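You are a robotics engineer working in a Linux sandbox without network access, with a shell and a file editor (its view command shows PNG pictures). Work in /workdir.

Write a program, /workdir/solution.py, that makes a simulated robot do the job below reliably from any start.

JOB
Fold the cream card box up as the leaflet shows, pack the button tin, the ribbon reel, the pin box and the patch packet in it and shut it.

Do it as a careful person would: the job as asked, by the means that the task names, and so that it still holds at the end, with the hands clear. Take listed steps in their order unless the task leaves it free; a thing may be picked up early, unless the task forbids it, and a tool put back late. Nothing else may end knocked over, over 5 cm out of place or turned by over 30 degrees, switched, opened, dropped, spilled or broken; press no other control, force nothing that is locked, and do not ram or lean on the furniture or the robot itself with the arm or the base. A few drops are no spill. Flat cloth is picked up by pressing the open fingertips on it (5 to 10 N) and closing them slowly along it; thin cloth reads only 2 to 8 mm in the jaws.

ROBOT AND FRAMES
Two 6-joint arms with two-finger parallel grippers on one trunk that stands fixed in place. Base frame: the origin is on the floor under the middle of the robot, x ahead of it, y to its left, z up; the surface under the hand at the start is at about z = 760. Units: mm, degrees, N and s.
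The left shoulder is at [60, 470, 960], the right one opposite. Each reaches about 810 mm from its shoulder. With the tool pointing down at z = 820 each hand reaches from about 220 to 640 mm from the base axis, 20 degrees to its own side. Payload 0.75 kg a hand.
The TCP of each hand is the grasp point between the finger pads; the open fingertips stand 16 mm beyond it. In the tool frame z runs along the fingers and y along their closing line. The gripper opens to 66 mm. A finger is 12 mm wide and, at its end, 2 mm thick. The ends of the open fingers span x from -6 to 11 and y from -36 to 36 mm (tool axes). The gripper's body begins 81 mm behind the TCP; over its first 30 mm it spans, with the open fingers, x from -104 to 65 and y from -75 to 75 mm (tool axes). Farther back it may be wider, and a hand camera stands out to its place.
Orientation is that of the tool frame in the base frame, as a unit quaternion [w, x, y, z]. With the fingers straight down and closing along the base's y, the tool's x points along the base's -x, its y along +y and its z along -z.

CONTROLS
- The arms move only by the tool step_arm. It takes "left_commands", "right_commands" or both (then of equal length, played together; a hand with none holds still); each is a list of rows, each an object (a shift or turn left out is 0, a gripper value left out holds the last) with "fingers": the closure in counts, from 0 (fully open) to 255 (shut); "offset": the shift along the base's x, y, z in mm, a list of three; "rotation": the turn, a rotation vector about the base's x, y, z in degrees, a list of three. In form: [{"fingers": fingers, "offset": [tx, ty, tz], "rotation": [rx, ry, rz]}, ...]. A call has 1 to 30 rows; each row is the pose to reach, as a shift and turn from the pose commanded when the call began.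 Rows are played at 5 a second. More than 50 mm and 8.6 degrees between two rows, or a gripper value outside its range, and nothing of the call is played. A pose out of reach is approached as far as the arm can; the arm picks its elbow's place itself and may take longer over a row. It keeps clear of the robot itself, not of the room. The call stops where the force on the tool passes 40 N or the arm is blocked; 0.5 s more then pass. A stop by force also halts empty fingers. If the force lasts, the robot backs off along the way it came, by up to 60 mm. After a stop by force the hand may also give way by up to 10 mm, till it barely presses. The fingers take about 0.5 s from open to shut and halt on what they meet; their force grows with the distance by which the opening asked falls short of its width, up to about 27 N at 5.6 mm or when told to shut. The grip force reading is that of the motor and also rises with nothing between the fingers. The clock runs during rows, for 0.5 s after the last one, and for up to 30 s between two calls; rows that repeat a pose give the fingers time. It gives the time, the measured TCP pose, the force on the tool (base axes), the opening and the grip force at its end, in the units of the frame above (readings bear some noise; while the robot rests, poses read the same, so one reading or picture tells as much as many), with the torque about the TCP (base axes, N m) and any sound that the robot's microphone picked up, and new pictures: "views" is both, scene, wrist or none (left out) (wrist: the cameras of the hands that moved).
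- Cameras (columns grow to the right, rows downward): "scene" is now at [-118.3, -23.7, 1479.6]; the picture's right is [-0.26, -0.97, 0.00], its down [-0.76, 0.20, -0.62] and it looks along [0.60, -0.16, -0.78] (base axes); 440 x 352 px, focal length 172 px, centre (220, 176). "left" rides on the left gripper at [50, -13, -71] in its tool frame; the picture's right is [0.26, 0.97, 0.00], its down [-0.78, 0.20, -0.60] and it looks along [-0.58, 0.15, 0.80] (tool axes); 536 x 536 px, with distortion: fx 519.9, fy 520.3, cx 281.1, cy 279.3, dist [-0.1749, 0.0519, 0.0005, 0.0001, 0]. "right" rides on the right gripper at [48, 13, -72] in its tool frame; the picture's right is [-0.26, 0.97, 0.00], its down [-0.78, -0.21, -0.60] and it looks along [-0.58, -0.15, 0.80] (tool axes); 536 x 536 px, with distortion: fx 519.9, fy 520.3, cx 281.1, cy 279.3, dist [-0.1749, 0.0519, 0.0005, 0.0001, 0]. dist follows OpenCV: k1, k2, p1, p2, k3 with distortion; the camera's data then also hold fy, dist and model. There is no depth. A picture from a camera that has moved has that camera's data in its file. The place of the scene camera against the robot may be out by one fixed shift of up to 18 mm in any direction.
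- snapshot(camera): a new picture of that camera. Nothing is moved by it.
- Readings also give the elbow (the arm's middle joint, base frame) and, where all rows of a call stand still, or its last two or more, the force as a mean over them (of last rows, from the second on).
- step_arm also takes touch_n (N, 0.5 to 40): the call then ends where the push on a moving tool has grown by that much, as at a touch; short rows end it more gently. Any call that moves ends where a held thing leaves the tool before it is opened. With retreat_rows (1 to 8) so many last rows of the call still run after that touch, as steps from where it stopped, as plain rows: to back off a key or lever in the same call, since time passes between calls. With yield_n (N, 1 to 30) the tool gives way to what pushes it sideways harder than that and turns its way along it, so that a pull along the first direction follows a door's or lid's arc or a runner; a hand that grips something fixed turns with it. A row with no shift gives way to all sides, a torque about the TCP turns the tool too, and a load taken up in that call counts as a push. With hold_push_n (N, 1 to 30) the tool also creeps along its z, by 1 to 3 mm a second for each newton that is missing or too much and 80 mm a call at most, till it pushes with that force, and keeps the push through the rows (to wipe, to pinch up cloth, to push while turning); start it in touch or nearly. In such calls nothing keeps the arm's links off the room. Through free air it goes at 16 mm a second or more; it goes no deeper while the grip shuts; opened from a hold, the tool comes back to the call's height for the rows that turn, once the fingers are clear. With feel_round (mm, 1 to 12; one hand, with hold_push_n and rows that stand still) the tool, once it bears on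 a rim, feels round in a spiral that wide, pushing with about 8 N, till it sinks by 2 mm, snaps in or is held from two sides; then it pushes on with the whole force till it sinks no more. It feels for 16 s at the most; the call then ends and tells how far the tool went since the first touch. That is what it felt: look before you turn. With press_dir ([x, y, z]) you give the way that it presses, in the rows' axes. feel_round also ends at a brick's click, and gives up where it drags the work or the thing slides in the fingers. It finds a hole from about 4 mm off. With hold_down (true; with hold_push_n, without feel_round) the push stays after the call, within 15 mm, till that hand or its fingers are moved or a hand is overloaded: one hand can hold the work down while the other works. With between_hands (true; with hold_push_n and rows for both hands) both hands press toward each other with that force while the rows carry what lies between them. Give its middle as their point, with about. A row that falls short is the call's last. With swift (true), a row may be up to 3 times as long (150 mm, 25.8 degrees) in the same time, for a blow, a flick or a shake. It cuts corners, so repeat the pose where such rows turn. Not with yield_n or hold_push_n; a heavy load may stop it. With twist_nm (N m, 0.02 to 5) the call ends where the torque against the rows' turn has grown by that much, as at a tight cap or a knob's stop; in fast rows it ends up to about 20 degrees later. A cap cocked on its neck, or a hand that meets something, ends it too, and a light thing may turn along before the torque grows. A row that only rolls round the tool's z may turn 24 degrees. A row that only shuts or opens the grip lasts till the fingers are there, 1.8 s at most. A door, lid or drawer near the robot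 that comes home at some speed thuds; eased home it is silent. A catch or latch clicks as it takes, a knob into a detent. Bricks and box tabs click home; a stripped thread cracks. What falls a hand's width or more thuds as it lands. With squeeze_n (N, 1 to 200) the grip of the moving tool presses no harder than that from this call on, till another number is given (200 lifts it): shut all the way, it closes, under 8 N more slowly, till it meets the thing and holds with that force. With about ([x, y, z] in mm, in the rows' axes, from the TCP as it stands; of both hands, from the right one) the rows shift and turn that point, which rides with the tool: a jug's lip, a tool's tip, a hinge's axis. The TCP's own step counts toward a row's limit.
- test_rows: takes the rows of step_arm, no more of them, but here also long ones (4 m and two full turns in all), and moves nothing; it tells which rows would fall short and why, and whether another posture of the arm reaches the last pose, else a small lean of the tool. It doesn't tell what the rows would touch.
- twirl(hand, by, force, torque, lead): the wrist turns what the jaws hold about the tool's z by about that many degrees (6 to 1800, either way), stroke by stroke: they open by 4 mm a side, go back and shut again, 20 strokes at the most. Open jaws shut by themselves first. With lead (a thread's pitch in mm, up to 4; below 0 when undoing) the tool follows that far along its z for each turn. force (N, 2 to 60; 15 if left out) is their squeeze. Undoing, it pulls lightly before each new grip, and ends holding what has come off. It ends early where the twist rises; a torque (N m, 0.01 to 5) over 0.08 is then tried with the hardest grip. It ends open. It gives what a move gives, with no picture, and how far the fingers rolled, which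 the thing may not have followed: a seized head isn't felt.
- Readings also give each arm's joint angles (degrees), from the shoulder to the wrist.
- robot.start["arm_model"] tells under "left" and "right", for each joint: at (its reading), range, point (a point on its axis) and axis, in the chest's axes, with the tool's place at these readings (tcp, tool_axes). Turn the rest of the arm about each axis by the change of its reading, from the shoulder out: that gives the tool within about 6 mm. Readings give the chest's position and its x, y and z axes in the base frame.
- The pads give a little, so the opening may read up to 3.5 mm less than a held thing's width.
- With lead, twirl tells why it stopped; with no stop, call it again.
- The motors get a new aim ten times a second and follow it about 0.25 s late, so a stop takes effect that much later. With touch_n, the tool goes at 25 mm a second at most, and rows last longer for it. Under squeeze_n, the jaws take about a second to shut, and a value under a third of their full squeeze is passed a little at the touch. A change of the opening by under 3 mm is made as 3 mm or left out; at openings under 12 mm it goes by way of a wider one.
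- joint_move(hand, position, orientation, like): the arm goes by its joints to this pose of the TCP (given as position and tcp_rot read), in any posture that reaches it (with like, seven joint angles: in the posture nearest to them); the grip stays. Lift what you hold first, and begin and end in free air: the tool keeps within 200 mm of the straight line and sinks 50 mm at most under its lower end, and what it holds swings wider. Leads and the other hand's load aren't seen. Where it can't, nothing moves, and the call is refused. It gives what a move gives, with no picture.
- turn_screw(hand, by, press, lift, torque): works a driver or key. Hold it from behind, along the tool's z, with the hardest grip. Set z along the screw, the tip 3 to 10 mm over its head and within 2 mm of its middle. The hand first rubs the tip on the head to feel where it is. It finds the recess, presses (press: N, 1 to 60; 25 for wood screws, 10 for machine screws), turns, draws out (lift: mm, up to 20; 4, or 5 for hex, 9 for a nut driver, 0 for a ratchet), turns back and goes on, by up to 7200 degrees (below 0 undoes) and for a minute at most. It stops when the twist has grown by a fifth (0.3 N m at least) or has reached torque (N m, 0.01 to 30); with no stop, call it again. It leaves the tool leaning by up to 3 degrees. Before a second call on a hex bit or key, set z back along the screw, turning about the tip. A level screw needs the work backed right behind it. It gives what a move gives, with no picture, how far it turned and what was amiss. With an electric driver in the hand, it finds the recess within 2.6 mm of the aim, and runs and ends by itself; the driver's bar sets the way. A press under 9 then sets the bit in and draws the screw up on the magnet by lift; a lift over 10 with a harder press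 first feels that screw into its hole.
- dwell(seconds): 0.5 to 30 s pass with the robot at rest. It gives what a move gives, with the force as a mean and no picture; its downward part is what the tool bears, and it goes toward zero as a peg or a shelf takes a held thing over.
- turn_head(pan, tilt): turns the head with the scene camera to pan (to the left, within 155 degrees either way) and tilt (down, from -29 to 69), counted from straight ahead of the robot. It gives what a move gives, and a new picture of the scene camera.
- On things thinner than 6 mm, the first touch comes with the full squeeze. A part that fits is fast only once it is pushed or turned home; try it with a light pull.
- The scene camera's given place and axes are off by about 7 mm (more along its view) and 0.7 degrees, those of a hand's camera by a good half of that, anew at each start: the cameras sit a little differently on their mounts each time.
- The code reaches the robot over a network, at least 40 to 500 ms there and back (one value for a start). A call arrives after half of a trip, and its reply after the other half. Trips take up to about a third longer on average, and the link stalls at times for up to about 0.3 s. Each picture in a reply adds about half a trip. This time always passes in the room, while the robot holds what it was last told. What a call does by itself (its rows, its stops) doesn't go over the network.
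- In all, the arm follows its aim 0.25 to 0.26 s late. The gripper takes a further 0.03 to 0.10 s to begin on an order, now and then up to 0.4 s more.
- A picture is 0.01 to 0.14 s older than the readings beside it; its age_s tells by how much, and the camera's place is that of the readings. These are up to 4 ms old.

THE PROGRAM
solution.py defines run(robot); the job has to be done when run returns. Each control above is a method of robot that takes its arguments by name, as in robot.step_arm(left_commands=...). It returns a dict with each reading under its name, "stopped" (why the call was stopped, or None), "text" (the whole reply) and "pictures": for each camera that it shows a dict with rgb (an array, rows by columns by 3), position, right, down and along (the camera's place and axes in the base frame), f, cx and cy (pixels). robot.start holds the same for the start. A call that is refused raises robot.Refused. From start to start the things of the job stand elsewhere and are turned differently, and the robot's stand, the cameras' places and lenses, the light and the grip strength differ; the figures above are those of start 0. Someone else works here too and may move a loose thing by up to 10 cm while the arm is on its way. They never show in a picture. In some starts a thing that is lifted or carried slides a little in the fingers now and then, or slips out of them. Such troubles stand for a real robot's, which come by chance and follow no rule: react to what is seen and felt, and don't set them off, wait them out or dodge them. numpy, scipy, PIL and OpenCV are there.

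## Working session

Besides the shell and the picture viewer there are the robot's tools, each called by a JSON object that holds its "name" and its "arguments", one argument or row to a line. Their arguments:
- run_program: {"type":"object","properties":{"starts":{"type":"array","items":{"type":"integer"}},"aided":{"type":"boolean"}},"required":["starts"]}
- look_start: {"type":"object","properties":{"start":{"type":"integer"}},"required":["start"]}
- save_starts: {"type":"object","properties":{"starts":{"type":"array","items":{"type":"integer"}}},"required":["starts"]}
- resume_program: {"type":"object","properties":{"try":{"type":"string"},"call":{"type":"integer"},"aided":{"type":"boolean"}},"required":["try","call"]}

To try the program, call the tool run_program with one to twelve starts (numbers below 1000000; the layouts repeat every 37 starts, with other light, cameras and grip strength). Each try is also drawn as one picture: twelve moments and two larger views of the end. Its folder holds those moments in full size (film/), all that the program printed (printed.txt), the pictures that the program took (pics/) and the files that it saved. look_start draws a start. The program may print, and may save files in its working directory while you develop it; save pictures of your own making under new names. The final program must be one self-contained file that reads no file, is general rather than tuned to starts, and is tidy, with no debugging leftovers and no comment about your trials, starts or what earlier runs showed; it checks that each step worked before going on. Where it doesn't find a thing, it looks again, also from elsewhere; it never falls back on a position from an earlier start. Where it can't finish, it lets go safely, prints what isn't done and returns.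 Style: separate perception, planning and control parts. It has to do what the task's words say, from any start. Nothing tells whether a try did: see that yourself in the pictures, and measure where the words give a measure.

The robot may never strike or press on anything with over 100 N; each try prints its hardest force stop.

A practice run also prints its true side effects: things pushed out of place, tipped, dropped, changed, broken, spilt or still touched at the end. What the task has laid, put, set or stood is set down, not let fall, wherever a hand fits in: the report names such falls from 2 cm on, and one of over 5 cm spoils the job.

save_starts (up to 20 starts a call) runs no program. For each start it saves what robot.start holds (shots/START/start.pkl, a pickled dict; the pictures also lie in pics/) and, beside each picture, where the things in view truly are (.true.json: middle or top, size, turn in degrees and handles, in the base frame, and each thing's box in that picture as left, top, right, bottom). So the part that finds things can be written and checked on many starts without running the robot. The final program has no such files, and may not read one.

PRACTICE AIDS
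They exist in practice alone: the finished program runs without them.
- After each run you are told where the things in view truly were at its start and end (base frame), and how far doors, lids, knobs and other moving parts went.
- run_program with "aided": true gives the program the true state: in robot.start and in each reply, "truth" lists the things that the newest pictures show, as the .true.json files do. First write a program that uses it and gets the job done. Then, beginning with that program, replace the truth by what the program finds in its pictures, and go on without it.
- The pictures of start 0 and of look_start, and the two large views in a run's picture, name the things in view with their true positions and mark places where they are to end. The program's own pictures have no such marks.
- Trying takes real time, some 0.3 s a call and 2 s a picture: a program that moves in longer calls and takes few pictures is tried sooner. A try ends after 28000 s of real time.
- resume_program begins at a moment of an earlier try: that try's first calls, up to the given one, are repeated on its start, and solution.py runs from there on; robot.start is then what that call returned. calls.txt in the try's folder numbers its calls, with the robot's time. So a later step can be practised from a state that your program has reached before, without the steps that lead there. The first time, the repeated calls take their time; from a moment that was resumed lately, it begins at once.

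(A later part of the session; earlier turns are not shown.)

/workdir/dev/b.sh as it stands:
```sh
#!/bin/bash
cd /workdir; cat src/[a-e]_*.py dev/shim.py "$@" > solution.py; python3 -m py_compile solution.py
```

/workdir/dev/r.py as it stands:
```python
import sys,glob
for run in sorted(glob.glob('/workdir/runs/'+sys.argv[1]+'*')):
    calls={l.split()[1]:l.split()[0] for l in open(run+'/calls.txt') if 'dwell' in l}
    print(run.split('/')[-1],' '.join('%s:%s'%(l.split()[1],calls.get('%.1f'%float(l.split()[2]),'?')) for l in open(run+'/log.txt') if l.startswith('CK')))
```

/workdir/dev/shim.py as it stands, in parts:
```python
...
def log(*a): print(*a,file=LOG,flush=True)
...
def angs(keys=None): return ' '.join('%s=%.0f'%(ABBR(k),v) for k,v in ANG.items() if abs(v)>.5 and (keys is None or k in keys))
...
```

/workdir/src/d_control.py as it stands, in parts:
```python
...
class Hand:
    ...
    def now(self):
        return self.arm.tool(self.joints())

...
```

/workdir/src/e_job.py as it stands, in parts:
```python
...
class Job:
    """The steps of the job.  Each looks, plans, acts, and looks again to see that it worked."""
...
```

{"name": "run_program", "arguments": {
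  "starts": [54,61,72,62,36,0,59],
  "aided": true
}}

```text
start 54: the program ran to its end; ended at 2436 s after 1306 calls; force stops 1, the hardest at 44 N; side effects: none; picture: runs/109_start54/film.png
truly, at the start (base frame, mm): cream card box middle [392.0, -303.0, 761.0], turned 174.0 degrees; button tin middle [342.0, 37.0, 774.0], turned 95.0 degrees; cream card box inside top [392.0, -305.0, 763.0], turned 174.0 degrees; ribbon reel middle [420.0, 130.0, 774.0], turned 95.0 degrees; pin box middle [334.0, 123.0, 773.0], turned 95.0 degrees; patch packet middle [427.0, 44.0, 774.0], turned 95.0 degrees; wooden tray middle [381.0, 83.0, 766.0], turned 95.0 degrees; cream card box back wall middle [381.0, -420.0, 761.0], turned to -0.0 degrees (shut 90.0, open 0.0); cream card box right side middle [271.0, -291.0, 761.0], turned to 0.0 degrees (shut 90.0, open 0.0); cream card box left side middle [514.0, -315.0, 761.0], turned to -0.0 degrees (shut 90.0, open 0.0); cream card box front wall middle [404.0, -187.0, 761.0], turned to -0.0 degrees (shut 90.0, open 0.0); cream card box wall top middle [407.0, -158.0, 761.0], turned to 0.0 degrees (shut 90.0, open 0.0); cream card box right back ear middle [260.0, -408.0, 761.0], turned to 0.0 degrees (shut 90.0, open 0.0); cream card box left back ear middle [502.0, -432.0, 761.0], turned to 0.0 degrees (shut 90.0, open 0.0); cream card box right front ear middle [283.0, -174.0, 761.0], turned to -0.0 degrees (shut 90.0, open 0.0); cream card box left front ear middle [525.0, -198.0, 761.0], turned to -0.0 degrees (shut 90.0, open 0.0)
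truly, at the end (base frame, mm): cream card box middle [391.0, -210.0, 761.0], turned 172.0 degrees; blue shorts middle [319.0, 391.0, 791.0], its own corners (two of the hem, then the upper outer ends) [[270.0, 407.0, 761.0], [312.0, 291.0, 761.0], [353.0, 340.0, 761.0], [350.0, 385.0, 761.0]], the middle of its top edge [412.0, 421.0, 765.0], 26% lying open; red t-shirt middle [536.0, 400.0, 792.0], its own corners (two of the hem, then the upper outer ends) [[457.0, 396.0, 761.0], [529.0, 404.0, 761.0], [585.0, 302.0, 761.0], [481.0, 477.0, 761.0]], the middle of its top edge [620.0, 378.0, 765.0], 20% lying open; cream card box back wall middle [378.0, -301.0, 787.0], turned to 87.6 degrees (shut 90.0, open 0.0); wooden tray middle [381.0, 83.0, 766.0], turned 95.0 degrees; cream card box lid middle [390.0, -217.0, 813.0], turned to 92.3 degrees (shut 90.0, open 0.0); cream card box right lid wing middle [302.0, -201.0, 793.0], turned to 99.1 degrees (shut 90.0, open 0.0); cream card box left lid wing middle [479.0, -226.0, 793.0], turned to 97.4 degrees (shut 90.0, open 0.0); cream card box right side middle [295.0, -196.0, 787.0], turned to 89.8 degrees (shut 90.0, open 0.0); wrist strap middle [526.0, -780.0, 762.0]; cream card box left side middle [487.0, -223.0, 787.0], turned to 89.2 degrees (shut 90.0, open 0.0); leaflet middle [685.0, -330.0, 893.0], turned -96.0 degrees
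truly, parts that move: cream card box back wall turns from 90 (shut) to 0 (open) degrees: -0 at the start, -1.7 to 90.5 on the way, 87.6 at the end; cream card box right side turns from 90 (shut) to 0 (open) degrees: 0 at the start, 0 to 137.4 on the way, 89.8 at the end; cream card box left side turns from 90 (shut) to 0 (open) degrees: -0 at the start, -0 to 140 on the way, 89.2 at the end; cream card box front wall turns from 90 (shut) to 0 (open) degrees: -0 at the start, -0.1 to 93.7 on the way, 89.5 at the end; cream card box wall top turns from 90 (shut) to 0 (open) degrees: 0 at the start, -0.2 to 83.5 on the way, 81.7 at the end; cream card box right back ear turns from 90 (shut) to 0 (open) degrees: 0 at the start, -5.8 to 165.9 on the way, 89.5 at the end; cream card box left back ear turns from 90 (shut) to 0 (open) degrees: 0 at the start, -10.6 to 168.7 on the way, 89.7 at the end; cream card box right front ear turns from 90 (shut) to 0 (open) degrees: -0 at the start, -5.9 to 149.4 on the way, 89.6 at the end

start 61: the program ran to its end; ended at 2401 s after 1303 calls; force stops 3, the hardest at 43 N; side effects: none; picture: runs/109_start61/film.png
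truly, at the start (base frame, mm): cream card box middle [434.0, -304.0, 761.0], turned -178.0 degrees; button tin middle [385.0, 181.0, 774.0], turned -4.0 degrees; cream card box inside top [434.0, -306.0, 763.0], turned -178.0 degrees; ribbon reel middle [465.0, 90.0, 774.0], turned -4.0 degrees; pin box middle [471.0, 176.0, 773.0], turned -4.0 degrees; patch packet middle [379.0, 96.0, 774.0], turned -4.0 degrees; cream card box front wall middle [430.0, -187.0, 761.0], turned to -0.0 degrees (shut 90.0, open 0.0); cream card box wall top middle [429.0, -158.0, 761.0], turned to -0.0 degrees (shut 90.0, open 0.0); cream card box inner wall middle [428.0, -129.0, 761.0], turned to 0.0 degrees (shut 90.0, open 0.0); wooden tray middle [425.0, 136.0, 766.0], turned -4.0 degrees; cream card box right front ear middle [308.0, -191.0, 761.0], turned to 0.0 degrees (shut 90.0, open 0.0); cream card box left front ear middle [552.0, -182.0, 761.0], turned to -0.0 degrees (shut 90.0, open 0.0); cream card box right side middle [312.0, -308.0, 761.0], turned to 0.0 degrees (shut 90.0, open 0.0); cream card box left side middle [556.0, -300.0, 761.0], turned to 0.0 degrees (shut 90.0, open 0.0); cream card box back wall middle [438.0, -421.0, 761.0], turned to -0.0 degrees (shut 90.0, open 0.0); cream card box right back ear middle [316.0, -425.0, 761.0], turned to 0.0 degrees (shut 90.0, open 0.0)
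truly, at the end (base frame, mm): cream card box middle [395.0, -218.0, 761.0], turned 175.0 degrees; blue shorts middle [419.0, 391.0, 791.0], its own corners (two of the hem, then the upper outer ends) [[370.0, 407.0, 761.0], [412.0, 292.0, 761.0], [453.0, 340.0, 761.0], [450.0, 385.0, 761.0]], the middle of its top edge [512.0, 421.0, 765.0], 26% lying open; cream card box back wall middle [387.0, -310.0, 787.0], turned to 87.5 degrees (shut 90.0, open 0.0); wooden tray middle [425.0, 136.0, 766.0], turned -4.0 degrees; red t-shirt middle [636.0, 401.0, 792.0], its own corners (two of the hem, then the upper outer ends) [[557.0, 396.0, 761.0], [629.0, 405.0, 761.0], [685.0, 302.0, 761.0], [581.0, 477.0, 761.0]], the middle of its top edge [720.0, 378.0, 765.0], 20% lying open; cream card box lid middle [394.0, -225.0, 813.0], turned to 92.3 degrees (shut 90.0, open 0.0); cream card box right lid wing middle [306.0, -213.0, 793.0], turned to 97.8 degrees (shut 90.0, open 0.0); cream card box right side middle [299.0, -209.0, 787.0], turned to 90.0 degrees (shut 90.0, open 0.0); cream card box left lid wing middle [483.0, -229.0, 793.0], turned to 98.8 degrees (shut 90.0, open 0.0); cream card box left side middle [491.0, -226.0, 787.0], turned to 90.2 degrees (shut 90.0, open 0.0)
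truly, parts that move: cream card box front wall turns from 90 (shut) to 0 (open) degrees: -0 at the start, -0.1 to 91.4 on the way, 89.4 at the end; cream card box wall top turns from 90 (shut) to 0 (open) degrees: -0 at the start, -0.2 to 89 on the way, 87.7 at the end; cream card box inner wall turns from 90 (shut) to 0 (open) degrees: 0 at the start, 0 to 154.8 on the way, 91.5 at the end; cream card box right front ear turns from 90 (shut) to 0 (open) degrees: 0 at the start, -28.3 to 149.8 on the way, 89.6 at the end; cream card box left front ear turns from 90 (shut) to 0 (open) degrees: -0 at the start, -29 to 144.4 on the way, 89.6 at the end; cream card box right side turns from 90 (shut) to 0 (open) degrees: 0 at the start, 0 to 148.5 on the way, 90 at the end; cream card box left side turns from 90 (shut) to 0 (open) degrees: 0 at the start, 0 to 149 on the way, 90.2 at the end; cream card box back wall turns from 90 (shut) to 0 (open) degrees: -0 at the start, -2.3 to 90.6 on the way, 87.5 at the end

start 72: the program ran to its end; ended at 2280 s after 1304 calls; force stops 4, the hardest at 44 N; side effects: none; picture: runs/109_start72/film.png
truly, at the start (base frame, mm): cream card box middle [399.0, -254.0, 761.0], turned -158.0 degrees; button tin middle [456.0, 133.0, 774.0], turned -101.0 degrees; cream card box inside top [400.0, -255.0, 763.0], turned -158.0 degrees; ribbon reel middle [355.0, 64.0, 774.0], turned -101.0 degrees; pin box middle [440.0, 48.0, 773.0], turned -101.0 degrees; patch packet middle [372.0, 149.0, 774.0], turned -101.0 degrees; cream card box front wall middle [356.0, -145.0, 761.0], turned to -0.0 degrees (shut 90.0, open 0.0); cream card box wall top middle [345.0, -118.0, 761.0], turned to 0.0 degrees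 (shut 90.0, open 0.0); cream card box right front ear middle [242.0, -190.0, 761.0], turned to 0.0 degrees (shut 90.0, open 0.0); cream card box inner wall middle [334.0, -92.0, 761.0], turned to 0.0 degrees (shut 90.0, open 0.0); cream card box right side middle [286.0, -299.0, 761.0], turned to 0.0 degrees (shut 90.0, open 0.0); cream card box left front ear middle [469.0, -99.0, 761.0], turned to -0.0 degrees (shut 90.0, open 0.0); wooden tray middle [406.0, 98.0, 766.0], turned -101.0 degrees; cream card box left side middle [513.0, -208.0, 761.0], turned to -0.0 degrees (shut 90.0, open 0.0); cream card box back wall middle [443.0, -363.0, 761.0], turned to -0.0 degrees (shut 90.0, open 0.0); cream card box right back ear middle [330.0, -408.0, 761.0], turned to 0.0 degrees (shut 90.0, open 0.0)
truly, at the end (base frame, mm): cream card box middle [392.0, -213.0, 761.0], turned 177.0 degrees; blue shorts middle [369.0, 441.0, 791.0], its own corners (two of the hem, then the upper outer ends) [[320.0, 457.0, 761.0], [362.0, 341.0, 761.0], [403.0, 390.0, 761.0], [400.0, 435.0, 761.0]], the middle of its top edge [462.0, 471.0, 765.0], 26% lying open; cream card box back wall middle [387.0, -306.0, 787.0], turned to 87.5 degrees (shut 90.0, open 0.0); red t-shirt middle [586.0, 450.0, 792.0], its own corners (two of the hem, then the upper outer ends) [[507.0, 446.0, 761.0], [579.0, 454.0, 761.0], [635.0, 352.0, 761.0], [531.0, 527.0, 761.0]], the middle of its top edge [670.0, 428.0, 765.0], 20% lying open; wooden tray middle [406.0, 99.0, 766.0], turned -101.0 degrees; cream card box lid middle [392.0, -220.0, 813.0], turned to 92.0 degrees (shut 90.0, open 0.0); cream card box right lid wing middle [302.0, -211.0, 793.0], turned to 96.2 degrees (shut 90.0, open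 0.0); cream card box right side middle [296.0, -207.0, 787.0], turned to 90.2 degrees (shut 90.0, open 0.0); cream card box left lid wing middle [481.0, -222.0, 793.0], turned to 97.6 degrees (shut 90.0, open 0.0); wrist strap middle [576.0, -730.0, 762.0]; cream card box left side middle [489.0, -219.0, 787.0], turned to 89.2 degrees (shut 90.0, open 0.0)
truly, parts that move: cream card box front wall turns from 90 (shut) to 0 (open) degrees: -0 at the start, -0.1 to 93.7 on the way, 89.6 at the end; cream card box wall top turns from 90 (shut) to 0 (open) degrees: 0 at the start, -0.3 to 80.7 on the way, 78.9 at the end; cream card box right front ear turns from 90 (shut) to 0 (open) degrees: 0 at the start, -27.9 to 149.1 on the way, 89.6 at the end; cream card box inner wall turns from 90 (shut) to 0 (open) degrees: 0 at the start, 0 to 153.6 on the way, 100.1 at the end; cream card box right side turns from 90 (shut) to 0 (open) degrees: 0 at the start, 0 to 146.1 on the way, 90.2 at the end; cream card box left front ear turns from 90 (shut) to 0 (open) degrees: -0 at the start, -15.6 to 142.7 on the way, 89.6 at the end; cream card box left side turns from 90 (shut) to 0 (open) degrees: -0 at the start, -0 to 142.1 on the way, 89.2 at the end; cream card box back wall turns from 90 (shut) to 0 (open) degrees: -0 at the start, -2.6 to 90.5 on the way, 87.5 at the end

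start 62: the program ran to its end; ended at 2780 s after 1264 calls; force stops 2, the hardest at 40 N; side effects: none; picture: runs/109_start62/film.png
truly, at the start (base frame, mm): cream card box middle [401.0, -251.0, 761.0], turned 166.0 degrees; button tin middle [409.0, 88.0, 774.0], turned 118.0 degrees; cream card box inside top [401.0, -253.0, 763.0], turned 166.0 degrees; ribbon reel middle [445.0, 204.0, 774.0], turned 118.0 degrees; pin box middle [369.0, 164.0, 773.0], turned 118.0 degrees; patch packet middle [485.0, 128.0, 774.0], turned 118.0 degrees; cream card box right front ear middle [313.0, -107.0, 761.0], turned to -0.0 degrees (shut 90.0, open 0.0); cream card box right side middle [283.0, -221.0, 761.0], turned to 0.0 degrees (shut 90.0, open 0.0); cream card box front wall middle [431.0, -138.0, 761.0], turned to -0.0 degrees (shut 90.0, open 0.0); cream card box wall top middle [438.0, -110.0, 761.0], turned to -0.0 degrees (shut 90.0, open 0.0); cream card box inner wall middle [445.0, -82.0, 761.0], turned to -0.0 degrees (shut 90.0, open 0.0); cream card box right back ear middle [254.0, -334.0, 761.0], turned to 0.0 degrees (shut 90.0, open 0.0); cream card box left front ear middle [549.0, -168.0, 761.0], turned to -0.0 degrees (shut 90.0, open 0.0); cream card box back wall middle [372.0, -365.0, 761.0], turned to -0.0 degrees (shut 90.0, open 0.0); cream card box left side middle [520.0, -282.0, 761.0], turned to 0.0 degrees (shut 90.0, open 0.0); wooden tray middle [427.0, 146.0, 766.0], turned 118.0 degrees
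truly, at the end (base frame, mm): cream card box middle [386.0, -198.0, 761.0], turned 175.0 degrees; blue shorts middle [369.0, 441.0, 791.0], its own corners (two of the hem, then the upper outer ends) [[320.0, 457.0, 761.0], [362.0, 341.0, 761.0], [403.0, 390.0, 761.0], [400.0, 435.0, 761.0]], the middle of its top edge [462.0, 471.0, 765.0], 26% lying open; cream card box back wall middle [379.0, -290.0, 787.0], turned to 87.5 degrees (shut 90.0, open 0.0); wooden tray middle [427.0, 146.0, 766.0], turned 118.0 degrees; cream card box right back ear middle [312.0, -281.0, 787.0], turned to 89.5 degrees (shut 90.0, open 0.0); red t-shirt middle [586.0, 450.0, 792.0], its own corners (two of the hem, then the upper outer ends) [[507.0, 446.0, 761.0], [579.0, 454.0, 761.0], [635.0, 352.0, 761.0], [531.0, 527.0, 761.0]], the middle of its top edge [670.0, 428.0, 765.0], 20% lying open; cream card box lid middle [386.0, -205.0, 813.0], turned to 92.1 degrees (shut 90.0, open 0.0); cream card box right lid wing middle [298.0, -195.0, 793.0], turned to 99.5 degrees (shut 90.0, open 0.0); cream card box right side middle [290.0, -190.0, 787.0], turned to 90.2 degrees (shut 90.0, open 0.0); cream card box left lid wing middle [474.0, -209.0, 793.0], turned to 100.8 degrees (shut 90.0, open 0.0); wrist strap middle [576.0, -730.0, 762.0]; cream card box left side middle [482.0, -206.0, 787.0], turned to 90.0 degrees (shut 90.0, open 0.0)
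truly, parts that move: cream card box right front ear turns from 90 (shut) to 0 (open) degrees: -0 at the start, -24 to 149.7 on the way, 89.6 at the end; cream card box right side turns from 90 (shut) to 0 (open) degrees: 0 at the start, 0 to 146.8 on the way, 90.2 at the end; cream card box front wall turns from 90 (shut) to 0 (open) degrees: -0 at the start, -0.9 to 90.6 on the way, 89.5 at the end; cream card box wall top turns from 90 (shut) to 0 (open) degrees: -0 at the start, -0.6 to 81.9 on the way, 80 at the end; cream card box inner wall turns from 90 (shut) to 0 (open) degrees: -0 at the start, -0 to 155 on the way, 99 at the end; cream card box right back ear turns from 90 (shut) to 0 (open) degrees: 0 at the start, -24.3 to 165.6 on the way, 89.5 at the end; cream card box left front ear turns from 90 (shut) to 0 (open) degrees: -0 at the start, -52 to 144.9 on the way, 89.6 at the end; cream card box back wall turns from 90 (shut) to 0 (open) degrees: -0 at the start, -2.1 to 90.5 on the way, 87.5 at the end

start 36: the program ran to its end; ended at 2193 s after 1184 calls; force stops 0; side effects: none; picture: runs/109_start36/film.png
truly, at the start (base frame, mm): cream card box middle [389.0, -302.0, 761.0], turned 174.0 degrees; button tin middle [383.0, 67.0, 774.0], turned 168.0 degrees; cream card box inside top [389.0, -304.0, 763.0], turned 174.0 degrees; ribbon reel middle [316.0, 169.0, 774.0], turned 168.0 degrees; pin box middle [299.0, 85.0, 773.0], turned 168.0 degrees; patch packet middle [401.0, 151.0, 774.0], turned 168.0 degrees; cream card box front wall middle [402.0, -186.0, 761.0], turned to -0.0 degrees (shut 90.0, open 0.0); cream card box wall top middle [405.0, -157.0, 761.0], turned to 0.0 degrees (shut 90.0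, open 0.0); cream card box inner wall middle [408.0, -129.0, 761.0], turned to 0.0 degrees (shut 90.0, open 0.0); cream card box left front ear middle [523.0, -199.0, 761.0], turned to -0.0 degrees (shut 90.0, open 0.0); cream card box right front ear middle [281.0, -172.0, 761.0], turned to -0.0 degrees (shut 90.0, open 0.0); cream card box left side middle [511.0, -315.0, 761.0], turned to -0.0 degrees (shut 90.0, open 0.0); cream card box right side middle [268.0, -289.0, 761.0], turned to 0.0 degrees (shut 90.0, open 0.0); wooden tray middle [350.0, 118.0, 766.0], turned 168.0 degrees; cream card box back wall middle [377.0, -419.0, 761.0], turned to -0.0 degrees (shut 90.0, open 0.0); cream card box left back ear middle [498.0, -432.0, 761.0], turned to 0.0 degrees (shut 90.0, open 0.0)
truly, at the end (base frame, mm): cream card box middle [392.0, -207.0, 761.0], turned 173.0 degrees; blue shorts middle [319.0, 391.0, 791.0], its own corners (two of the hem, then the upper outer ends) [[270.0, 407.0, 761.0], [312.0, 292.0, 761.0], [353.0, 340.0, 761.0], [350.0, 385.0, 761.0]], the middle of its top edge [412.0, 421.0, 765.0], 26% lying open; red t-shirt middle [536.0, 401.0, 792.0], its own corners (two of the hem, then the upper outer ends) [[457.0, 396.0, 761.0], [529.0, 405.0, 761.0], [585.0, 302.0, 761.0], [481.0, 477.0, 761.0]], the middle of its top edge [620.0, 378.0, 765.0], 20% lying open; cream card box back wall middle [381.0, -299.0, 787.0], turned to 87.6 degrees (shut 90.0, open 0.0); wooden tray middle [350.0, 118.0, 766.0], turned 168.0 degrees; cream card box lid middle [391.0, -214.0, 813.0], turned to 92.4 degrees (shut 90.0, open 0.0); cream card box right lid wing middle [303.0, -201.0, 793.0], turned to 97.6 degrees (shut 90.0, open 0.0);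 cream card box left lid wing middle [480.0, -221.0, 793.0], turned to 98.7 degrees (shut 90.0, open 0.0); cream card box right side middle [296.0, -196.0, 787.0], turned to 89.5 degrees (shut 90.0, open 0.0); cream card box left side middle [487.0, -218.0, 787.0], turned to 90.7 degrees (shut 90.0, open 0.0)
truly, parts that move: cream card box front wall turns from 90 (shut) to 0 (open) degrees: -0 at the start, -0.1 to 93.1 on the way, 89.5 at the end; cream card box wall top turns from 90 (shut) to 0 (open) degrees: 0 at the start, -0.2 to 80.4 on the way, 80 at the end; cream card box inner wall turns from 90 (shut) to 0 (open) degrees: 0 at the start, 0 to 154.9 on the way, 99.1 at the end; cream card box left front ear turns from 90 (shut) to 0 (open) degrees: -0 at the start, -9.7 to 142.9 on the way, 89.6 at the end; cream card box right front ear turns from 90 (shut) to 0 (open) degrees: -0 at the start, -2.6 to 149.6 on the way, 89.6 at the end; cream card box left side turns from 90 (shut) to 0 (open) degrees: -0 at the start, -0 to 139.8 on the way, 90.7 at the end; cream card box right side turns from 90 (shut) to 0 (open) degrees: 0 at the start, 0 to 136.9 on the way, 89.5 at the end; cream card box back wall turns from 90 (shut) to 0 (open) degrees: -0 at the start, -1.5 to 90.5 on the way, 87.6 at the end

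start 0: the program ran to its end; ended at 2189 s after 1157 calls; force stops 1, the hardest at 40 N; side effects: none; picture: runs/109_start0/film.png
truly, at the start (base frame, mm): cream card box middle [397.0, -302.0, 761.0], turned 174.0 degrees; button tin middle [319.0, 50.0, 774.0], turned 90.0 degrees; cream card box inside top [397.0, -304.0, 763.0], turned 174.0 degrees; ribbon reel middle [405.0, 136.0, 774.0], turned 90.0 degrees; pin box middle [319.0, 136.0, 773.0], turned 90.0 degrees; patch packet middle [405.0, 50.0, 774.0], turned 90.0 degrees; wooden tray middle [362.0, 93.0, 766.0], turned 90.0 degrees; cream card box right side middle [275.0, -290.0, 761.0], turned to 0.0 degrees (shut 90.0, open 0.0); cream card box front wall middle [409.0, -186.0, 761.0], turned to -0.0 degrees (shut 90.0, open 0.0); cream card box right front ear middle [288.0, -173.0, 761.0], turned to -0.0 degrees (shut 90.0, open 0.0); cream card box wall top middle [412.0, -157.0, 761.0], turned to 0.0 degrees (shut 90.0, open 0.0); cream card box inner wall middle [415.0, -129.0, 761.0], turned to 0.0 degrees (shut 90.0, open 0.0); cream card box back wall middle [385.0, -419.0, 761.0], turned to -0.0 degrees (shut 90.0, open 0.0); cream card box left side middle [518.0, -315.0, 761.0], turned to -0.0 degrees (shut 90.0, open 0.0); cream card box right back ear middle [263.0, -406.0, 761.0], turned to 0.0 degrees (shut 90.0, open 0.0); cream card box left front ear middle [530.0, -198.0, 761.0], turned to -0.0 degrees (shut 90.0, open 0.0)
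truly, at the end (base frame, mm): cream card box middle [388.0, -213.0, 761.0], turned 175.0 degrees; blue shorts middle [319.0, 391.0, 791.0], its own corners (two of the hem, then the upper outer ends) [[270.0, 407.0, 761.0], [312.0, 291.0, 761.0], [353.0, 340.0, 761.0], [350.0, 385.0, 761.0]], the middle of its top edge [412.0, 421.0, 765.0], 26% lying open; red t-shirt middle [536.0, 400.0, 792.0], its own corners (two of the hem, then the upper outer ends) [[457.0, 396.0, 761.0], [529.0, 404.0, 761.0], [585.0, 302.0, 761.0], [481.0, 477.0, 761.0]], the middle of its top edge [620.0, 378.0, 765.0], 20% lying open; cream card box back wall middle [381.0, -306.0, 787.0], turned to 87.6 degrees (shut 90.0, open 0.0); cream card box right back ear middle [313.0, -296.0, 787.0], turned to 89.4 degrees (shut 90.0, open 0.0); wooden tray middle [362.0, 93.0, 766.0], turned 90.0 degrees; cream card box lid middle [388.0, -220.0, 813.0], turned to 92.3 degrees (shut 90.0, open 0.0); cream card box right lid wing middle [299.0, -209.0, 793.0], turned to 97.9 degrees (shut 90.0, open 0.0); cream card box right side middle [292.0, -205.0, 787.0], turned to 89.5 degrees (shut 90.0, open 0.0); cream card box left lid wing middle [476.0, -225.0, 793.0], turned to 99.9 degrees (shut 90.0, open 0.0); cream card box left side middle [485.0, -222.0, 787.0], turned to 89.2 degrees (shut 90.0, open 0.0); leaflet middle [688.0, -341.0, 893.0], turned -86.0 degrees
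truly, parts that move: cream card box right side turns from 90 (shut) to 0 (open) degrees: 0 at the start, 0 to 149.2 on the way, 89.5 at the end; cream card box front wall turns from 90 (shut) to 0 (open) degrees: -0 at the start, -0.2 to 90.6 on the way, 89.5 at the end; cream card box right front ear turns from 90 (shut) to 0 (open) degrees: -0 at the start, -32.1 to 149.7 on the way, 89.6 at the end; cream card box wall top turns from 90 (shut) to 0 (open) degrees: 0 at the start, -0.1 to 80.5 on the way, 80.1 at the end; cream card box inner wall turns from 90 (shut) to 0 (open) degrees: 0 at the start, 0 to 149.2 on the way, 98.9 at the end; cream card box back wall turns from 90 (shut) to 0 (open) degrees: -0 at the start, -2.6 to 90.5 on the way, 87.6 at the end; cream card box left side turns from 90 (shut) to 0 (open) degrees: -0 at the start, -0 to 151.4 on the way, 89.2 at the end; cream card box right back ear turns from 90 (shut) to 0 (open) degrees: 0 at the start, -32.2 to 164.4 on the way, 89.4 at the end

start 59: the program ran to its end; ended at 2246 s after 1231 calls; force stops 2, the hardest at 42 N; side effects: none; picture: runs/109_start59/film.png
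truly, at the start (base frame, mm): cream card box middle [450.0, -258.0, 761.0], turned 178.0 degrees; button tin middle [466.0, 130.0, 774.0], turned -96.0 degrees; cream card box inside top [450.0, -260.0, 763.0], turned 178.0 degrees; ribbon reel middle [370.0, 55.0, 774.0], turned -96.0 degrees; pin box middle [456.0, 45.0, 773.0], turned -96.0 degrees; patch packet middle [380.0, 140.0, 774.0], turned -96.0 degrees; cream card box right side middle [328.0, -254.0, 761.0], turned to 0.0 degrees (shut 90.0, open 0.0); cream card box right front ear middle [332.0, -137.0, 761.0], turned to -0.0 degrees (shut 90.0, open 0.0); cream card box right back ear middle [324.0, -371.0, 761.0], turned to 0.0 degrees (shut 90.0, open 0.0); cream card box front wall middle [454.0, -141.0, 761.0], turned to -0.0 degrees (shut 90.0, open 0.0); cream card box wall top middle [455.0, -112.0, 761.0], turned to 0.0 degrees (shut 90.0, open 0.0); cream card box back wall middle [446.0, -376.0, 761.0], turned to -0.0 degrees (shut 90.0, open 0.0); cream card box inner wall middle [456.0, -84.0, 761.0], turned to 0.0 degrees (shut 90.0, open 0.0); wooden tray middle [418.0, 93.0, 766.0], turned -96.0 degrees; cream card box left side middle [572.0, -262.0, 761.0], turned to -0.0 degrees (shut 90.0, open 0.0); cream card box right lid wing middle [330.0, -487.0, 761.0], turned to 0.0 degrees (shut 90.0, open 0.0)
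truly, at the end (base frame, mm): cream card box middle [409.0, -204.0, 761.0], turned 175.0 degrees; blue shorts middle [369.0, 441.0, 791.0], its own corners (two of the hem, then the upper outer ends) [[320.0, 457.0, 761.0], [362.0, 342.0, 761.0], [403.0, 390.0, 761.0], [400.0, 435.0, 761.0]], the middle of its top edge [462.0, 471.0, 765.0], 26% lying open; cream card box back wall middle [401.0, -296.0, 787.0], turned to 87.5 degrees (shut 90.0, open 0.0); red t-shirt middle [586.0, 451.0, 792.0], its own corners (two of the hem, then the upper outer ends) [[507.0, 446.0, 761.0], [579.0, 455.0, 761.0], [635.0, 352.0, 761.0], [531.0, 527.0, 761.0]], the middle of its top edge [670.0, 428.0, 765.0], 20% lying open; wooden tray middle [418.0, 93.0, 766.0], turned -96.0 degrees; cream card box lid middle [408.0, -211.0, 813.0], turned to 92.3 degrees (shut 90.0, open 0.0); cream card box right lid wing middle [320.0, -201.0, 793.0], turned to 97.8 degrees (shut 90.0, open 0.0); cream card box right side middle [313.0, -196.0, 787.0], turned to 89.7 degrees (shut 90.0, open 0.0); wrist strap middle [576.0, -730.0, 762.0]; cream card box left lid wing middle [497.0, -215.0, 793.0], turned to 98.3 degrees (shut 90.0, open 0.0); cream card box left side middle [505.0, -212.0, 787.0], turned to 89.2 degrees (shut 90.0, open 0.0)
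truly, parts that move: cream card box right side turns from 90 (shut) to 0 (open) degrees: 0 at the start, 0 to 145.9 on the way, 89.7 at the end; cream card box right front ear turns from 90 (shut) to 0 (open) degrees: -0 at the start, -21.9 to 149 on the way, 89.6 at the end; cream card box right back ear turns from 90 (shut) to 0 (open) degrees: 0 at the start, -22.1 to 167.9 on the way, 89.4 at the end; cream card box front wall turns from 90 (shut) to 0 (open) degrees: -0 at the start, -0.1 to 94.7 on the way, 89.5 at the end; cream card box wall top turns from 90 (shut) to 0 (open) degrees: 0 at the start, 0 to 80.9 on the way, 80 at the end; cream card box back wall turns from 90 (shut) to 0 (open) degrees: -0 at the start, -3.1 to 90.5 on the way, 87.5 at the end; cream card box inner wall turns from 90 (shut) to 0 (open) degrees: 0 at the start, 0 to 155 on the way, 99 at the end; cream card box left side turns from 90 (shut) to 0 (open) degrees: -0 at the start, -0 to 137.2 on the way, 89.2 at the end
```

```bash
cd /workdir; python3 dev/tk.py 109; for r in runs/109_*; do echo == $r; cat $r/printed.txt; grep "ROLL\|rolled\|STOP\|RETRY\|FAIL\|SOUND" $r/log.txt | cut -c1-190; done
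```

```text
109_start0  t886  s  87  86  80  81  30  82 |  84  84  89  90  86   4 114 | ez  5 fz 10 z 21 B[-2 -8 1]      90  46 125 |  90  80  99 18
109_start36 t930  s  77  77  77  82  47  73 |  80  79  96  91  88   1  98 | ez 40 fz 10 z 20 B[7 -5 2]       90  43 125 |  90  80  99 23
109_start54 t965  s  78  77  78  82  31  88 |  79  79  95  95  90   2  93 | ez  9 fz 14 z 19 B[6 -8 2]       90  38 125 |  90  81  98 19
109_start59 t905  s  77  84  73  80  32  84 |  83  79  98  90  91   2 103 | ez 14 fz 13 z 15 B[0 -0 2]       90  51 122 |  90  80  99 20
109_start61 t1025 s  86  86  80  81  34  85 |  83  83  89  89  90   4 116 | ez  9 fz 12 z 19 B[10 -11 2]     90  47 124 |  90  82  99 23
109_start62 t1131 s  88  86  82  82  34  86 |  86  86  89  89  83   3 117 | ez  6 fz 14 z 20 B[-6 1 1]       90  46 126 |  90  82  99 17
109_start72 t969  s  77  82  76  80  33  86 |  78  78 105 106  93   2  89 | ez 16 fz 27 z 14 B[6 -8 2]       90  51 123 |  90  80 100 38
== runs/109_start0
  ROLL t864 s-=85 front=30 fe-=81 top=2 inner=81 s+=87 be-=77 fe+=80 be+=79
  SOUND heard: click, click
  rolled, clicks 2 s-=89 front=90 fe-=90 top=80 inner=99 s+=89 be-=77 fe+=90 be+=78
  STOP row 7 (right hand):  at 40 N  t1338 bend:2391 bend:1668
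== runs/109_start36
  ROLL t913 front=46 top=1 inner=73 fe+=77 fe-=82 s+=77 s-=77 be+=79 be-=77
  SOUND heard: click, click
  rolled, clicks 2 front=90 top=80 inner=99 fe+=90 fe-=90 s+=89 s-=89 be+=79 be-=77
== runs/109_start54
  STOP row 2 (right hand):  at 44 N  t579 fold_ears:2004 sweep_ear:1688
  ROLL t943 s-=77 s+=78 front=31 top=2 be-=77 be+=79 fe-=82 fe+=78 inner=88
  SOUND heard: click, click
  rolled, clicks 2 s-=89 s+=89 front=90 top=82 be-=77 be+=78 fe-=90 fe+=90 inner=97
== runs/109_start59
  STOP row 2 (right hand):  at 42 N  t490 fold_ears:2004 sweep_ear:1688
  STOP row 1 (right hand):  at 40 N  t799 bend:2391 bend:1677
  ROLL t885 s-=84 fe-=80 be-=77 front=32 top=1 inner=84 s+=77 fe+=73 be+=78
  SOUND heard: click, click
  rolled, clicks 2 s-=89 fe-=90 be-=76 front=90 top=80 inner=99 s+=89 fe+=90 be+=78
== runs/109_start61
  STOP row 6 (right hand):  at 40 N  t156 stand:1574 press:1561
  ROLL t1002 front=34 top=2 inner=85 fe-=80 fe+=80 s-=86 s+=86 be-=77 be+=80
  SOUND heard: click, click
  rolled, clicks 2 front=89 top=88 inner=91 fe-=90 fe+=90 s-=89 s+=89 be-=77 be+=80
  STOP row 6 (right hand):  at 40 N  t1330 bend:2391 bend:1668
  STOP row 2 (right hand):  at 43 N  t1483 catch_edge:2389 catch_edge:1622
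== runs/109_start62
  STOP row 6 (right hand):  at 40 N  t130 bend:2391 bend:1668
  ROLL t1107 fe-=82 s-=86 front=33 top=2 inner=86 be-=79 fe+=82 s+=88 be+=81
  SOUND heard: click, click
  rolled, clicks 2 fe-=90 s-=90 front=90 top=80 inner=99 be-=79 fe+=90 s+=90 be+=81
  STOP row 8 (right hand):  at 40 N  t1481 bend:2391 bend:1668
== runs/109_start72
  STOP row 1 (right hand):  at 40 N  t226 bend:2391 bend:1668
  STOP row 3 (right hand):  at 40 N  t445 bend:2391 bend:1668
  STOP row 3 (right hand):  at 40 N  t475 bend:2391 bend:1668
  STOP row 2 (right hand):  at 44 N  t630 fold_ears:2004 sweep_ear:1688
  ROLL t946 front=33 top=2 fe-=80 inner=86 s-=82 fe+=76 s+=77 be-=76 w-=1 be+=79
  SOUND heard: click, click
  rolled, clicks 2 front=90 top=79 fe-=90 inner=100 s-=89 fe+=90 s+=89 be-=76 w-=1 be+=79
```

```bash
cd /workdir; grep "swing_down" runs/109_start36/trace.txt | cut -c1-170 | head -14; grep "raise_wall" runs/109_start72/trace.txt | cut -c30-220 | sed 's/r\[.*g6[0-9]\/[0-9]* l/l/' | head -24; python3 dev/r.py 109; cat > dev/x1.py <<'EOF'
OPT['before']='crease_lid'
_roll=Job.roll_front; ROLLS=[0]
def roll_front(self):
    ROLLS[0]+=1; log('  ROLL t%.0f'%now(),angs()); _roll(self); log('  rolled, clicks',self.link.clicks,angs())
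Job.roll_front=roll_front
_press_top=press_top
def press_top(*a):
    if ROLLS[0]>1: _press_top(*a)
EOF
dev/b.sh dev/x1.py
```

```text
525 t958 t/roll_front/roll_front/swing_down r[58 50 124][58 102 124] e[0 1 -1] F[-4 -3 -1] g52/0 B[5 -7 -1] top=1 inner=98 fe-=91 s+=80
526 t960 roll_front/swing_down/servo/servo r[59 51 115][59 103 115] e[1 2 40] F[0 -0 1] g52/0 B[5 -7 -1] front=91 top=3 fe+=102 fe-=97 s+=82 s-=81
527 t962 roll_front/swing_down/servo/servo r[59 53 86][59 104 86] e[1 3 10] F[1 0 1] g52/0 B[5 -7 -1] front=86 inner=101 fe+=92 fe-=89
528 t962 roll_front/swing_down/servo/servo r[58 52 80][58 103 80] e[0 2 4] F[-0 -0 1] g52/0 B[5 -7 -1] fe+=90 s+=81
529 t963 roll_front/swing_down/servo/servo r[58 50 77][57 102 77] e[-1 1 1] F[0 -0 1] g52/0 B[5 -7 -1] fe+=89
530 t965 roll_front/swing_down/servo/servo r[57 49 57][57 101 57] e[-1 0 0] F[-1 0 1] g52/0 B[5 -7 -1] 
531 t967 roll_front/swing_down/servo/servo r[59 51 52][59 100 52] e[1 0 6] F[-1 -1 7] g49/0 B[6 -7 0] inner=103
532 t968 roll_front/swing_down/servo/servo r[58 50 44][58 99 44] e[0 -1 -3] F[0 1 4] g49/0 B[6 -7 0] front=88 inner=112 s+=83 s-=83
533 t969 roll_front/swing_down/servo/servo r[58 50 43][58 99 43] e[-0 -1 -3] F[-2 -1 2] g49/0 B[6 -7 0] 
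534 t970 roll_front/swing_down/servo/servo r[58 54 36][58 97 36] e[0 -1 -0] F[0 1 3] g43/0 B[7 -5 0] front=89 inner=119 fe+=90 s+=84 s-=84
535 t971 roll_front/swing_down/servo/servo r[58 62 33][58 94 33] e[0 -1 5] F[-3 -2 10] g32/25 B[7 -5 1] top=9 inner=124 fe-=90
536 t972 roll_front/swing_down/servo/servo r[58 61 31][58 95 32] e[0 -1 3] F[0 -0 4] g34/0 B[7 -5 1] top=12 inner=122
537 t973 roll_front/swing_down/servo/servo r[61 63 28][61 97 28] e[3 1 -0] F[-5 -4 9] g34/1 B[10 -4 1] top=13 inner=124 s+=85 s-=85
538 t974 roll_front/swing_down/servo/servo r[61 64 26][61 96 27] e[3 2 -2] F[5 2 9] g32/4 B[10 -4 1] front=90 top=14 inner=125
se_wall/travel l[-68 224 80][-54 181 127] e[1 -1 4] F[-1 3 1] g66/0 B[5 -4 -1] 
l/servo/servo l[-68 155 12][-54 112 59] e[1 1 -0] F[-2 4 2] g66/0 B[5 -4 -1] inner=106
l/servo/servo l[-64 96 46][-51 53 93] e[5 4 -3] F[-2 8 -0] g66/0 B[5 -4 -1] front=88 top=0 fe-=89 inner=80 s-=79 fe+=100 s+=73
l/servo/servo l[-64 95 47][-51 52 95] e[4 2 -1] F[-2 8 0] g66/0 B[5 -4 -1] front=90 fe+=102
l/servo/servo l[-65 93 49][-51 50 97] e[4 1 1] F[2 3 -0] g66/0 B[5 -4 -1] front=92 fe-=101 inner=79 fe+=105
l/servo/servo l[-65 93 48][-51 50 96] e[4 0 0] F[3 1 -0] g66/0 B[5 -4 -1] fe-=105 fe+=106
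l/servo/servo l[-70 93 36][-59 61 71] e[-2 -0 1] F[1 3 3] g49/1 B[5 -5 -0] fe-=97 fe+=102 s+=75
l/servo/servo l[-69 94 34][-59 62 69] e[-2 -0 -1] F[-1 6 3] g49/1 B[5 -5 -0] front=91 fe-=93 fe+=100
l/servo/servo l[-69 93 32][-59 61 67] e[-2 -0 -3] F[-3 7 2] g49/1 B[5 -5 -0] fe-=92
l/servo/servo l[-69 92 32][-58 58 65] e[-2 -2 2] F[-4 11 4] g49/2 B[5 -5 -0] front=93 fe-=106 fe+=104
l/servo/servo l[-69 92 32][-59 58 65] e[-2 -2 2] F[-2 7 2] g49/2 B[5 -5 -0] fe-=106
l/servo/servo l[-69 92 32][-59 58 65] e[-2 -2 2] F[-2 6 5] g49/1 B[5 -5 -0] 
l/servo/servo l[-68 92 34][-59 57 63] e[-1 -2 6] F[-4 11 8] g46/3 B[5 -5 -0] top=2 fe-=109 inner=80 s-=78 fe+=105 s+=76
l/servo/servo l[-67 91 37][-59 57 61] e[-1 -3 10] F[-5 13 11] g43/6 B[5 -5 -0] top=3 inner=81
l/servo/servo l[-66 91 38][-59 57 60] e[-1 -5 13] F[-4 12 10] g41/13 B[5 -5 -0] top=2 fe-=108 inner=85 s+=77
109_start0 find_work:26 fold_sides:270 fold_ears:358 crease_hem:416 crease_front:461 tuck_front:568 crease_lid:808 raise_lid:867 pack:1070 shut:1151
109_start36 find_work:27 fold_sides:218 fold_ears:307 crease_hem:404 crease_front:472 tuck_front:582 crease_lid:847 raise_lid:904 pack:1089 shut:1178
109_start54 find_work:27 fold_sides:237 fold_ears:328 crease_hem:422 crease_front:487 tuck_front:596 crease_lid:944 raise_lid:1007 pack:1214 shut:1300
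109_start59 find_work:27 fold_sides:258 fold_ears:353 crease_hem:441 crease_front:489 tuck_front:588 crease_lid:858 raise_lid:913 pack:1138 shut:1225
109_start61 find_work:26 fold_sides:307 fold_ears:396 crease_hem:493 crease_front:538 tuck_front:649 crease_lid:928 raise_lid:987 pack:1218 shut:1297
109_start62 find_work:27 fold_sides:262 fold_ears:352 crease_hem:442 crease_front:488 tuck_front:599 crease_lid:849 raise_lid:907 pack:1174 shut:1258
109_start72 find_work:28 fold_sides:281 fold_ears:385 crease_hem:476 crease_front:533 tuck_front:655 crease_lid:966 raise_lid:1023 pack:1227 shut:1298
```

{"name": "resume_program", "arguments": {
  "try": "109_start72",
  "call": 533,
  "aided": true
}}

```text
start 72: the program ran to its end; ended at 1254 s after 207 calls; force stops 4, the hardest at 44 N; side effects: none; picture: runs/110_start72/film.png
truly, at the start (base frame, mm): cream card box middle [399.0, -254.0, 761.0], turned -158.0 degrees; button tin middle [456.0, 133.0, 774.0], turned -101.0 degrees; cream card box inside top [400.0, -255.0, 763.0], turned -158.0 degrees; ribbon reel middle [355.0, 64.0, 774.0], turned -101.0 degrees; pin box middle [440.0, 48.0, 773.0], turned -101.0 degrees; patch packet middle [372.0, 149.0, 774.0], turned -101.0 degrees; cream card box front wall middle [356.0, -145.0, 761.0], turned to -0.0 degrees (shut 90.0, open 0.0); cream card box wall top middle [345.0, -118.0, 761.0], turned to 0.0 degrees (shut 90.0, open 0.0); cream card box right front ear middle [242.0, -190.0, 761.0], turned to 0.0 degrees (shut 90.0, open 0.0); cream card box inner wall middle [334.0, -92.0, 761.0], turned to 0.0 degrees (shut 90.0, open 0.0); cream card box right side middle [286.0, -299.0, 761.0], turned to 0.0 degrees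 (shut 90.0, open 0.0); cream card box left front ear middle [469.0, -99.0, 761.0], turned to -0.0 degrees (shut 90.0, open 0.0); wooden tray middle [406.0, 98.0, 766.0], turned -101.0 degrees; cream card box left side middle [513.0, -208.0, 761.0], turned to -0.0 degrees (shut 90.0, open 0.0); cream card box back wall middle [443.0, -363.0, 761.0], turned to -0.0 degrees (shut 90.0, open 0.0); cream card box right back ear middle [330.0, -408.0, 761.0], turned to 0.0 degrees (shut 90.0, open 0.0)
truly, at the end (base frame, mm): cream card box middle [385.0, -243.0, 762.0], turned 178.0 degrees; button tin middle [456.0, 133.0, 774.0], turned -101.0 degrees; cream card box inside top [385.0, -244.0, 763.0], turned 178.0 degrees; ribbon reel middle [355.0, 64.0, 774.0], turned -101.0 degrees; pin box middle [440.0, 48.0, 773.0], turned -101.0 degrees; patch packet middle [372.0, 149.0, 774.0], turned -101.0 degrees; blue shorts middle [369.0, 441.0, 791.0], its own corners (two of the hem, then the upper outer ends) [[320.0, 457.0, 761.0], [362.0, 341.0, 761.0], [403.0, 390.0, 761.0], [400.0, 435.0, 761.0]], the middle of its top edge [462.0, 471.0, 765.0], 26% lying open; cream card box lid flap middle [373.0, -579.0, 762.0], turned to 0.2 degrees (shut 90.0, open 0.0); cream card box lid middle [377.0, -472.0, 761.0], turned to 0.0 degrees (shut 90.0, open 0.0); cream card box right lid wing middle [265.0, -471.0, 762.0], turned to 0.6 degrees (shut 90.0, open 0.0); cream card box left lid wing middle [488.0, -479.0, 762.0], turned to 0.4 degrees (shut 90.0, open 0.0); cream card box right back ear middle [312.0, -335.0, 788.0], turned to 75.4 degrees (shut 90.0, open 0.0); cream card box back wall middle [381.0, -360.0, 762.0], turned to -0.0 degrees (shut 90.0, open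 0.0); cream card box left back ear middle [451.0, -339.0, 788.0], turned to 78.6 degrees (shut 90.0, open 0.0); red t-shirt middle [586.0, 450.0, 792.0], its own corners (two of the hem, then the upper outer ends) [[507.0, 446.0, 761.0], [579.0, 454.0, 761.0], [635.0, 352.0, 761.0], [531.0, 527.0, 761.0]], the middle of its top edge [670.0, 428.0, 765.0], 20% lying open; wooden tray middle [406.0, 98.0, 766.0], turned -101.0 degrees
truly, parts that move: cream card box front wall turns from 90 (shut) to 0 (open) degrees: -0 at the start, -0.1 to 93.5 on the way, 89.5 at the end; cream card box wall top turns from 90 (shut) to 0 (open) degrees: 0 at the start, -0.3 to 80.7 on the way, 79.4 at the end; cream card box right front ear turns from 90 (shut) to 0 (open) degrees: 0 at the start, -27.9 to 149.1 on the way, 89.6 at the end; cream card box inner wall turns from 90 (shut) to 0 (open) degrees: 0 at the start, 0 to 153.6 on the way, 99.6 at the end; cream card box right side turns from 90 (shut) to 0 (open) degrees: 0 at the start, 0 to 146.1 on the way, 88.8 at the end; cream card box left front ear turns from 90 (shut) to 0 (open) degrees: -0 at the start, -15.6 to 142.7 on the way, 89.6 at the end; cream card box left side turns from 90 (shut) to 0 (open) degrees: -0 at the start, -0 to 142.1 on the way, 88.8 at the end; cream card box back wall turns from 90 (shut) to 0 (open) degrees: -0 at the start, -1.4 to 2.3 on the way, -0 at the end
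```

{"name": "resume_program", "arguments": {
  "try": "109_start0",
  "call": 461,
  "aided": true
}}

```text
start 0: the program ran to its end; ended at 1151 s after 165 calls; force stops 0; side effects: none; picture: runs/111_start0/film.png
truly, at the start (base frame, mm): cream card box middle [397.0, -302.0, 761.0], turned 174.0 degrees; button tin middle [319.0, 50.0, 774.0], turned 90.0 degrees; cream card box inside top [397.0, -304.0, 763.0], turned 174.0 degrees; ribbon reel middle [405.0, 136.0, 774.0], turned 90.0 degrees; pin box middle [319.0, 136.0, 773.0], turned 90.0 degrees; patch packet middle [405.0, 50.0, 774.0], turned 90.0 degrees; wooden tray middle [362.0, 93.0, 766.0], turned 90.0 degrees; cream card box right side middle [275.0, -290.0, 761.0], turned to 0.0 degrees (shut 90.0, open 0.0); cream card box front wall middle [409.0, -186.0, 761.0], turned to -0.0 degrees (shut 90.0, open 0.0); cream card box right front ear middle [288.0, -173.0, 761.0], turned to -0.0 degrees (shut 90.0, open 0.0); cream card box wall top middle [412.0, -157.0, 761.0], turned to 0.0 degrees (shut 90.0, open 0.0); cream card box inner wall middle [415.0, -129.0, 761.0], turned to 0.0 degrees (shut 90.0, open 0.0); cream card box back wall middle [385.0, -419.0, 761.0], turned to -0.0 degrees (shut 90.0, open 0.0); cream card box left side middle [518.0, -315.0, 761.0], turned to -0.0 degrees (shut 90.0, open 0.0); cream card box right back ear middle [263.0, -406.0, 761.0], turned to 0.0 degrees (shut 90.0, open 0.0); cream card box left front ear middle [530.0, -198.0, 761.0], turned to -0.0 degrees (shut 90.0, open 0.0)
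truly, at the end (base frame, mm): cream card box middle [380.0, -238.0, 762.0], turned 179.0 degrees; button tin middle [319.0, 50.0, 774.0], turned 90.0 degrees; cream card box inside top [380.0, -239.0, 763.0], turned 179.0 degrees; ribbon reel middle [405.0, 136.0, 774.0], turned 90.0 degrees; pin box middle [319.0, 136.0, 773.0], turned 90.0 degrees; patch packet middle [405.0, 50.0, 774.0], turned 90.0 degrees; blue shorts middle [319.0, 391.0, 791.0], its own corners (two of the hem, then the upper outer ends) [[270.0, 407.0, 761.0], [312.0, 291.0, 761.0], [353.0, 340.0, 761.0], [350.0, 385.0, 761.0]], the middle of its top edge [412.0, 421.0, 765.0], 26% lying open; cream card box lid flap middle [373.0, -574.0, 762.0], turned to 0.3 degrees (shut 90.0, open 0.0); cream card box lid middle [375.0, -467.0, 762.0], turned to -0.0 degrees (shut 90.0, open 0.0); cream card box right lid wing middle [263.0, -468.0, 762.0], turned to 0.3 degrees (shut 90.0, open 0.0); cream card box right back ear middle [309.0, -331.0, 788.0], turned to 77.0 degrees (shut 90.0, open 0.0); red t-shirt middle [536.0, 400.0, 792.0], its own corners (two of the hem, then the upper outer ends) [[457.0, 396.0, 761.0], [529.0, 404.0, 761.0], [585.0, 302.0, 761.0], [481.0, 477.0, 761.0]], the middle of its top edge [620.0, 378.0, 765.0], 20% lying open; cream card box left lid wing middle [487.0, -473.0, 762.0], turned to 0.1 degrees (shut 90.0, open 0.0); cream card box back wall middle [378.0, -355.0, 762.0], turned to 0.0 degrees (shut 90.0, open 0.0); cream card box left back ear middle [447.0, -333.0, 788.0], turned to 78.4 degrees (shut 90.0, open 0.0); wooden tray middle [362.0, 93.0, 766.0], turned 90.0 degrees
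truly, parts that move: cream card box right side turns from 90 (shut) to 0 (open) degrees: 0 at the start, 0 to 149.2 on the way, 88.8 at the end; cream card box front wall turns from 90 (shut) to 0 (open) degrees: -0 at the start, -0.2 to 91.5 on the way, 89.5 at the end; cream card box right front ear turns from 90 (shut) to 0 (open) degrees: -0 at the start, -32.1 to 149.7 on the way, 89.6 at the end; cream card box wall top turns from 90 (shut) to 0 (open) degrees: 0 at the start, -0.1 to 81.8 on the way, 81.1 at the end; cream card box inner wall turns from 90 (shut) to 0 (open) degrees: 0 at the start, 0 to 149.2 on the way, 98 at the end; cream card box back wall turns from 90 (shut) to 0 (open) degrees: -0 at the start, -2 to 1.6 on the way, 0 at the end; cream card box left side turns from 90 (shut) to 0 (open) degrees: -0 at the start, -0 to 151.4 on the way, 88.8 at the end; cream card box right back ear turns from 90 (shut) to 0 (open) degrees: 0 at the start, -32.2 to 142 on the way, 77 at the end
```

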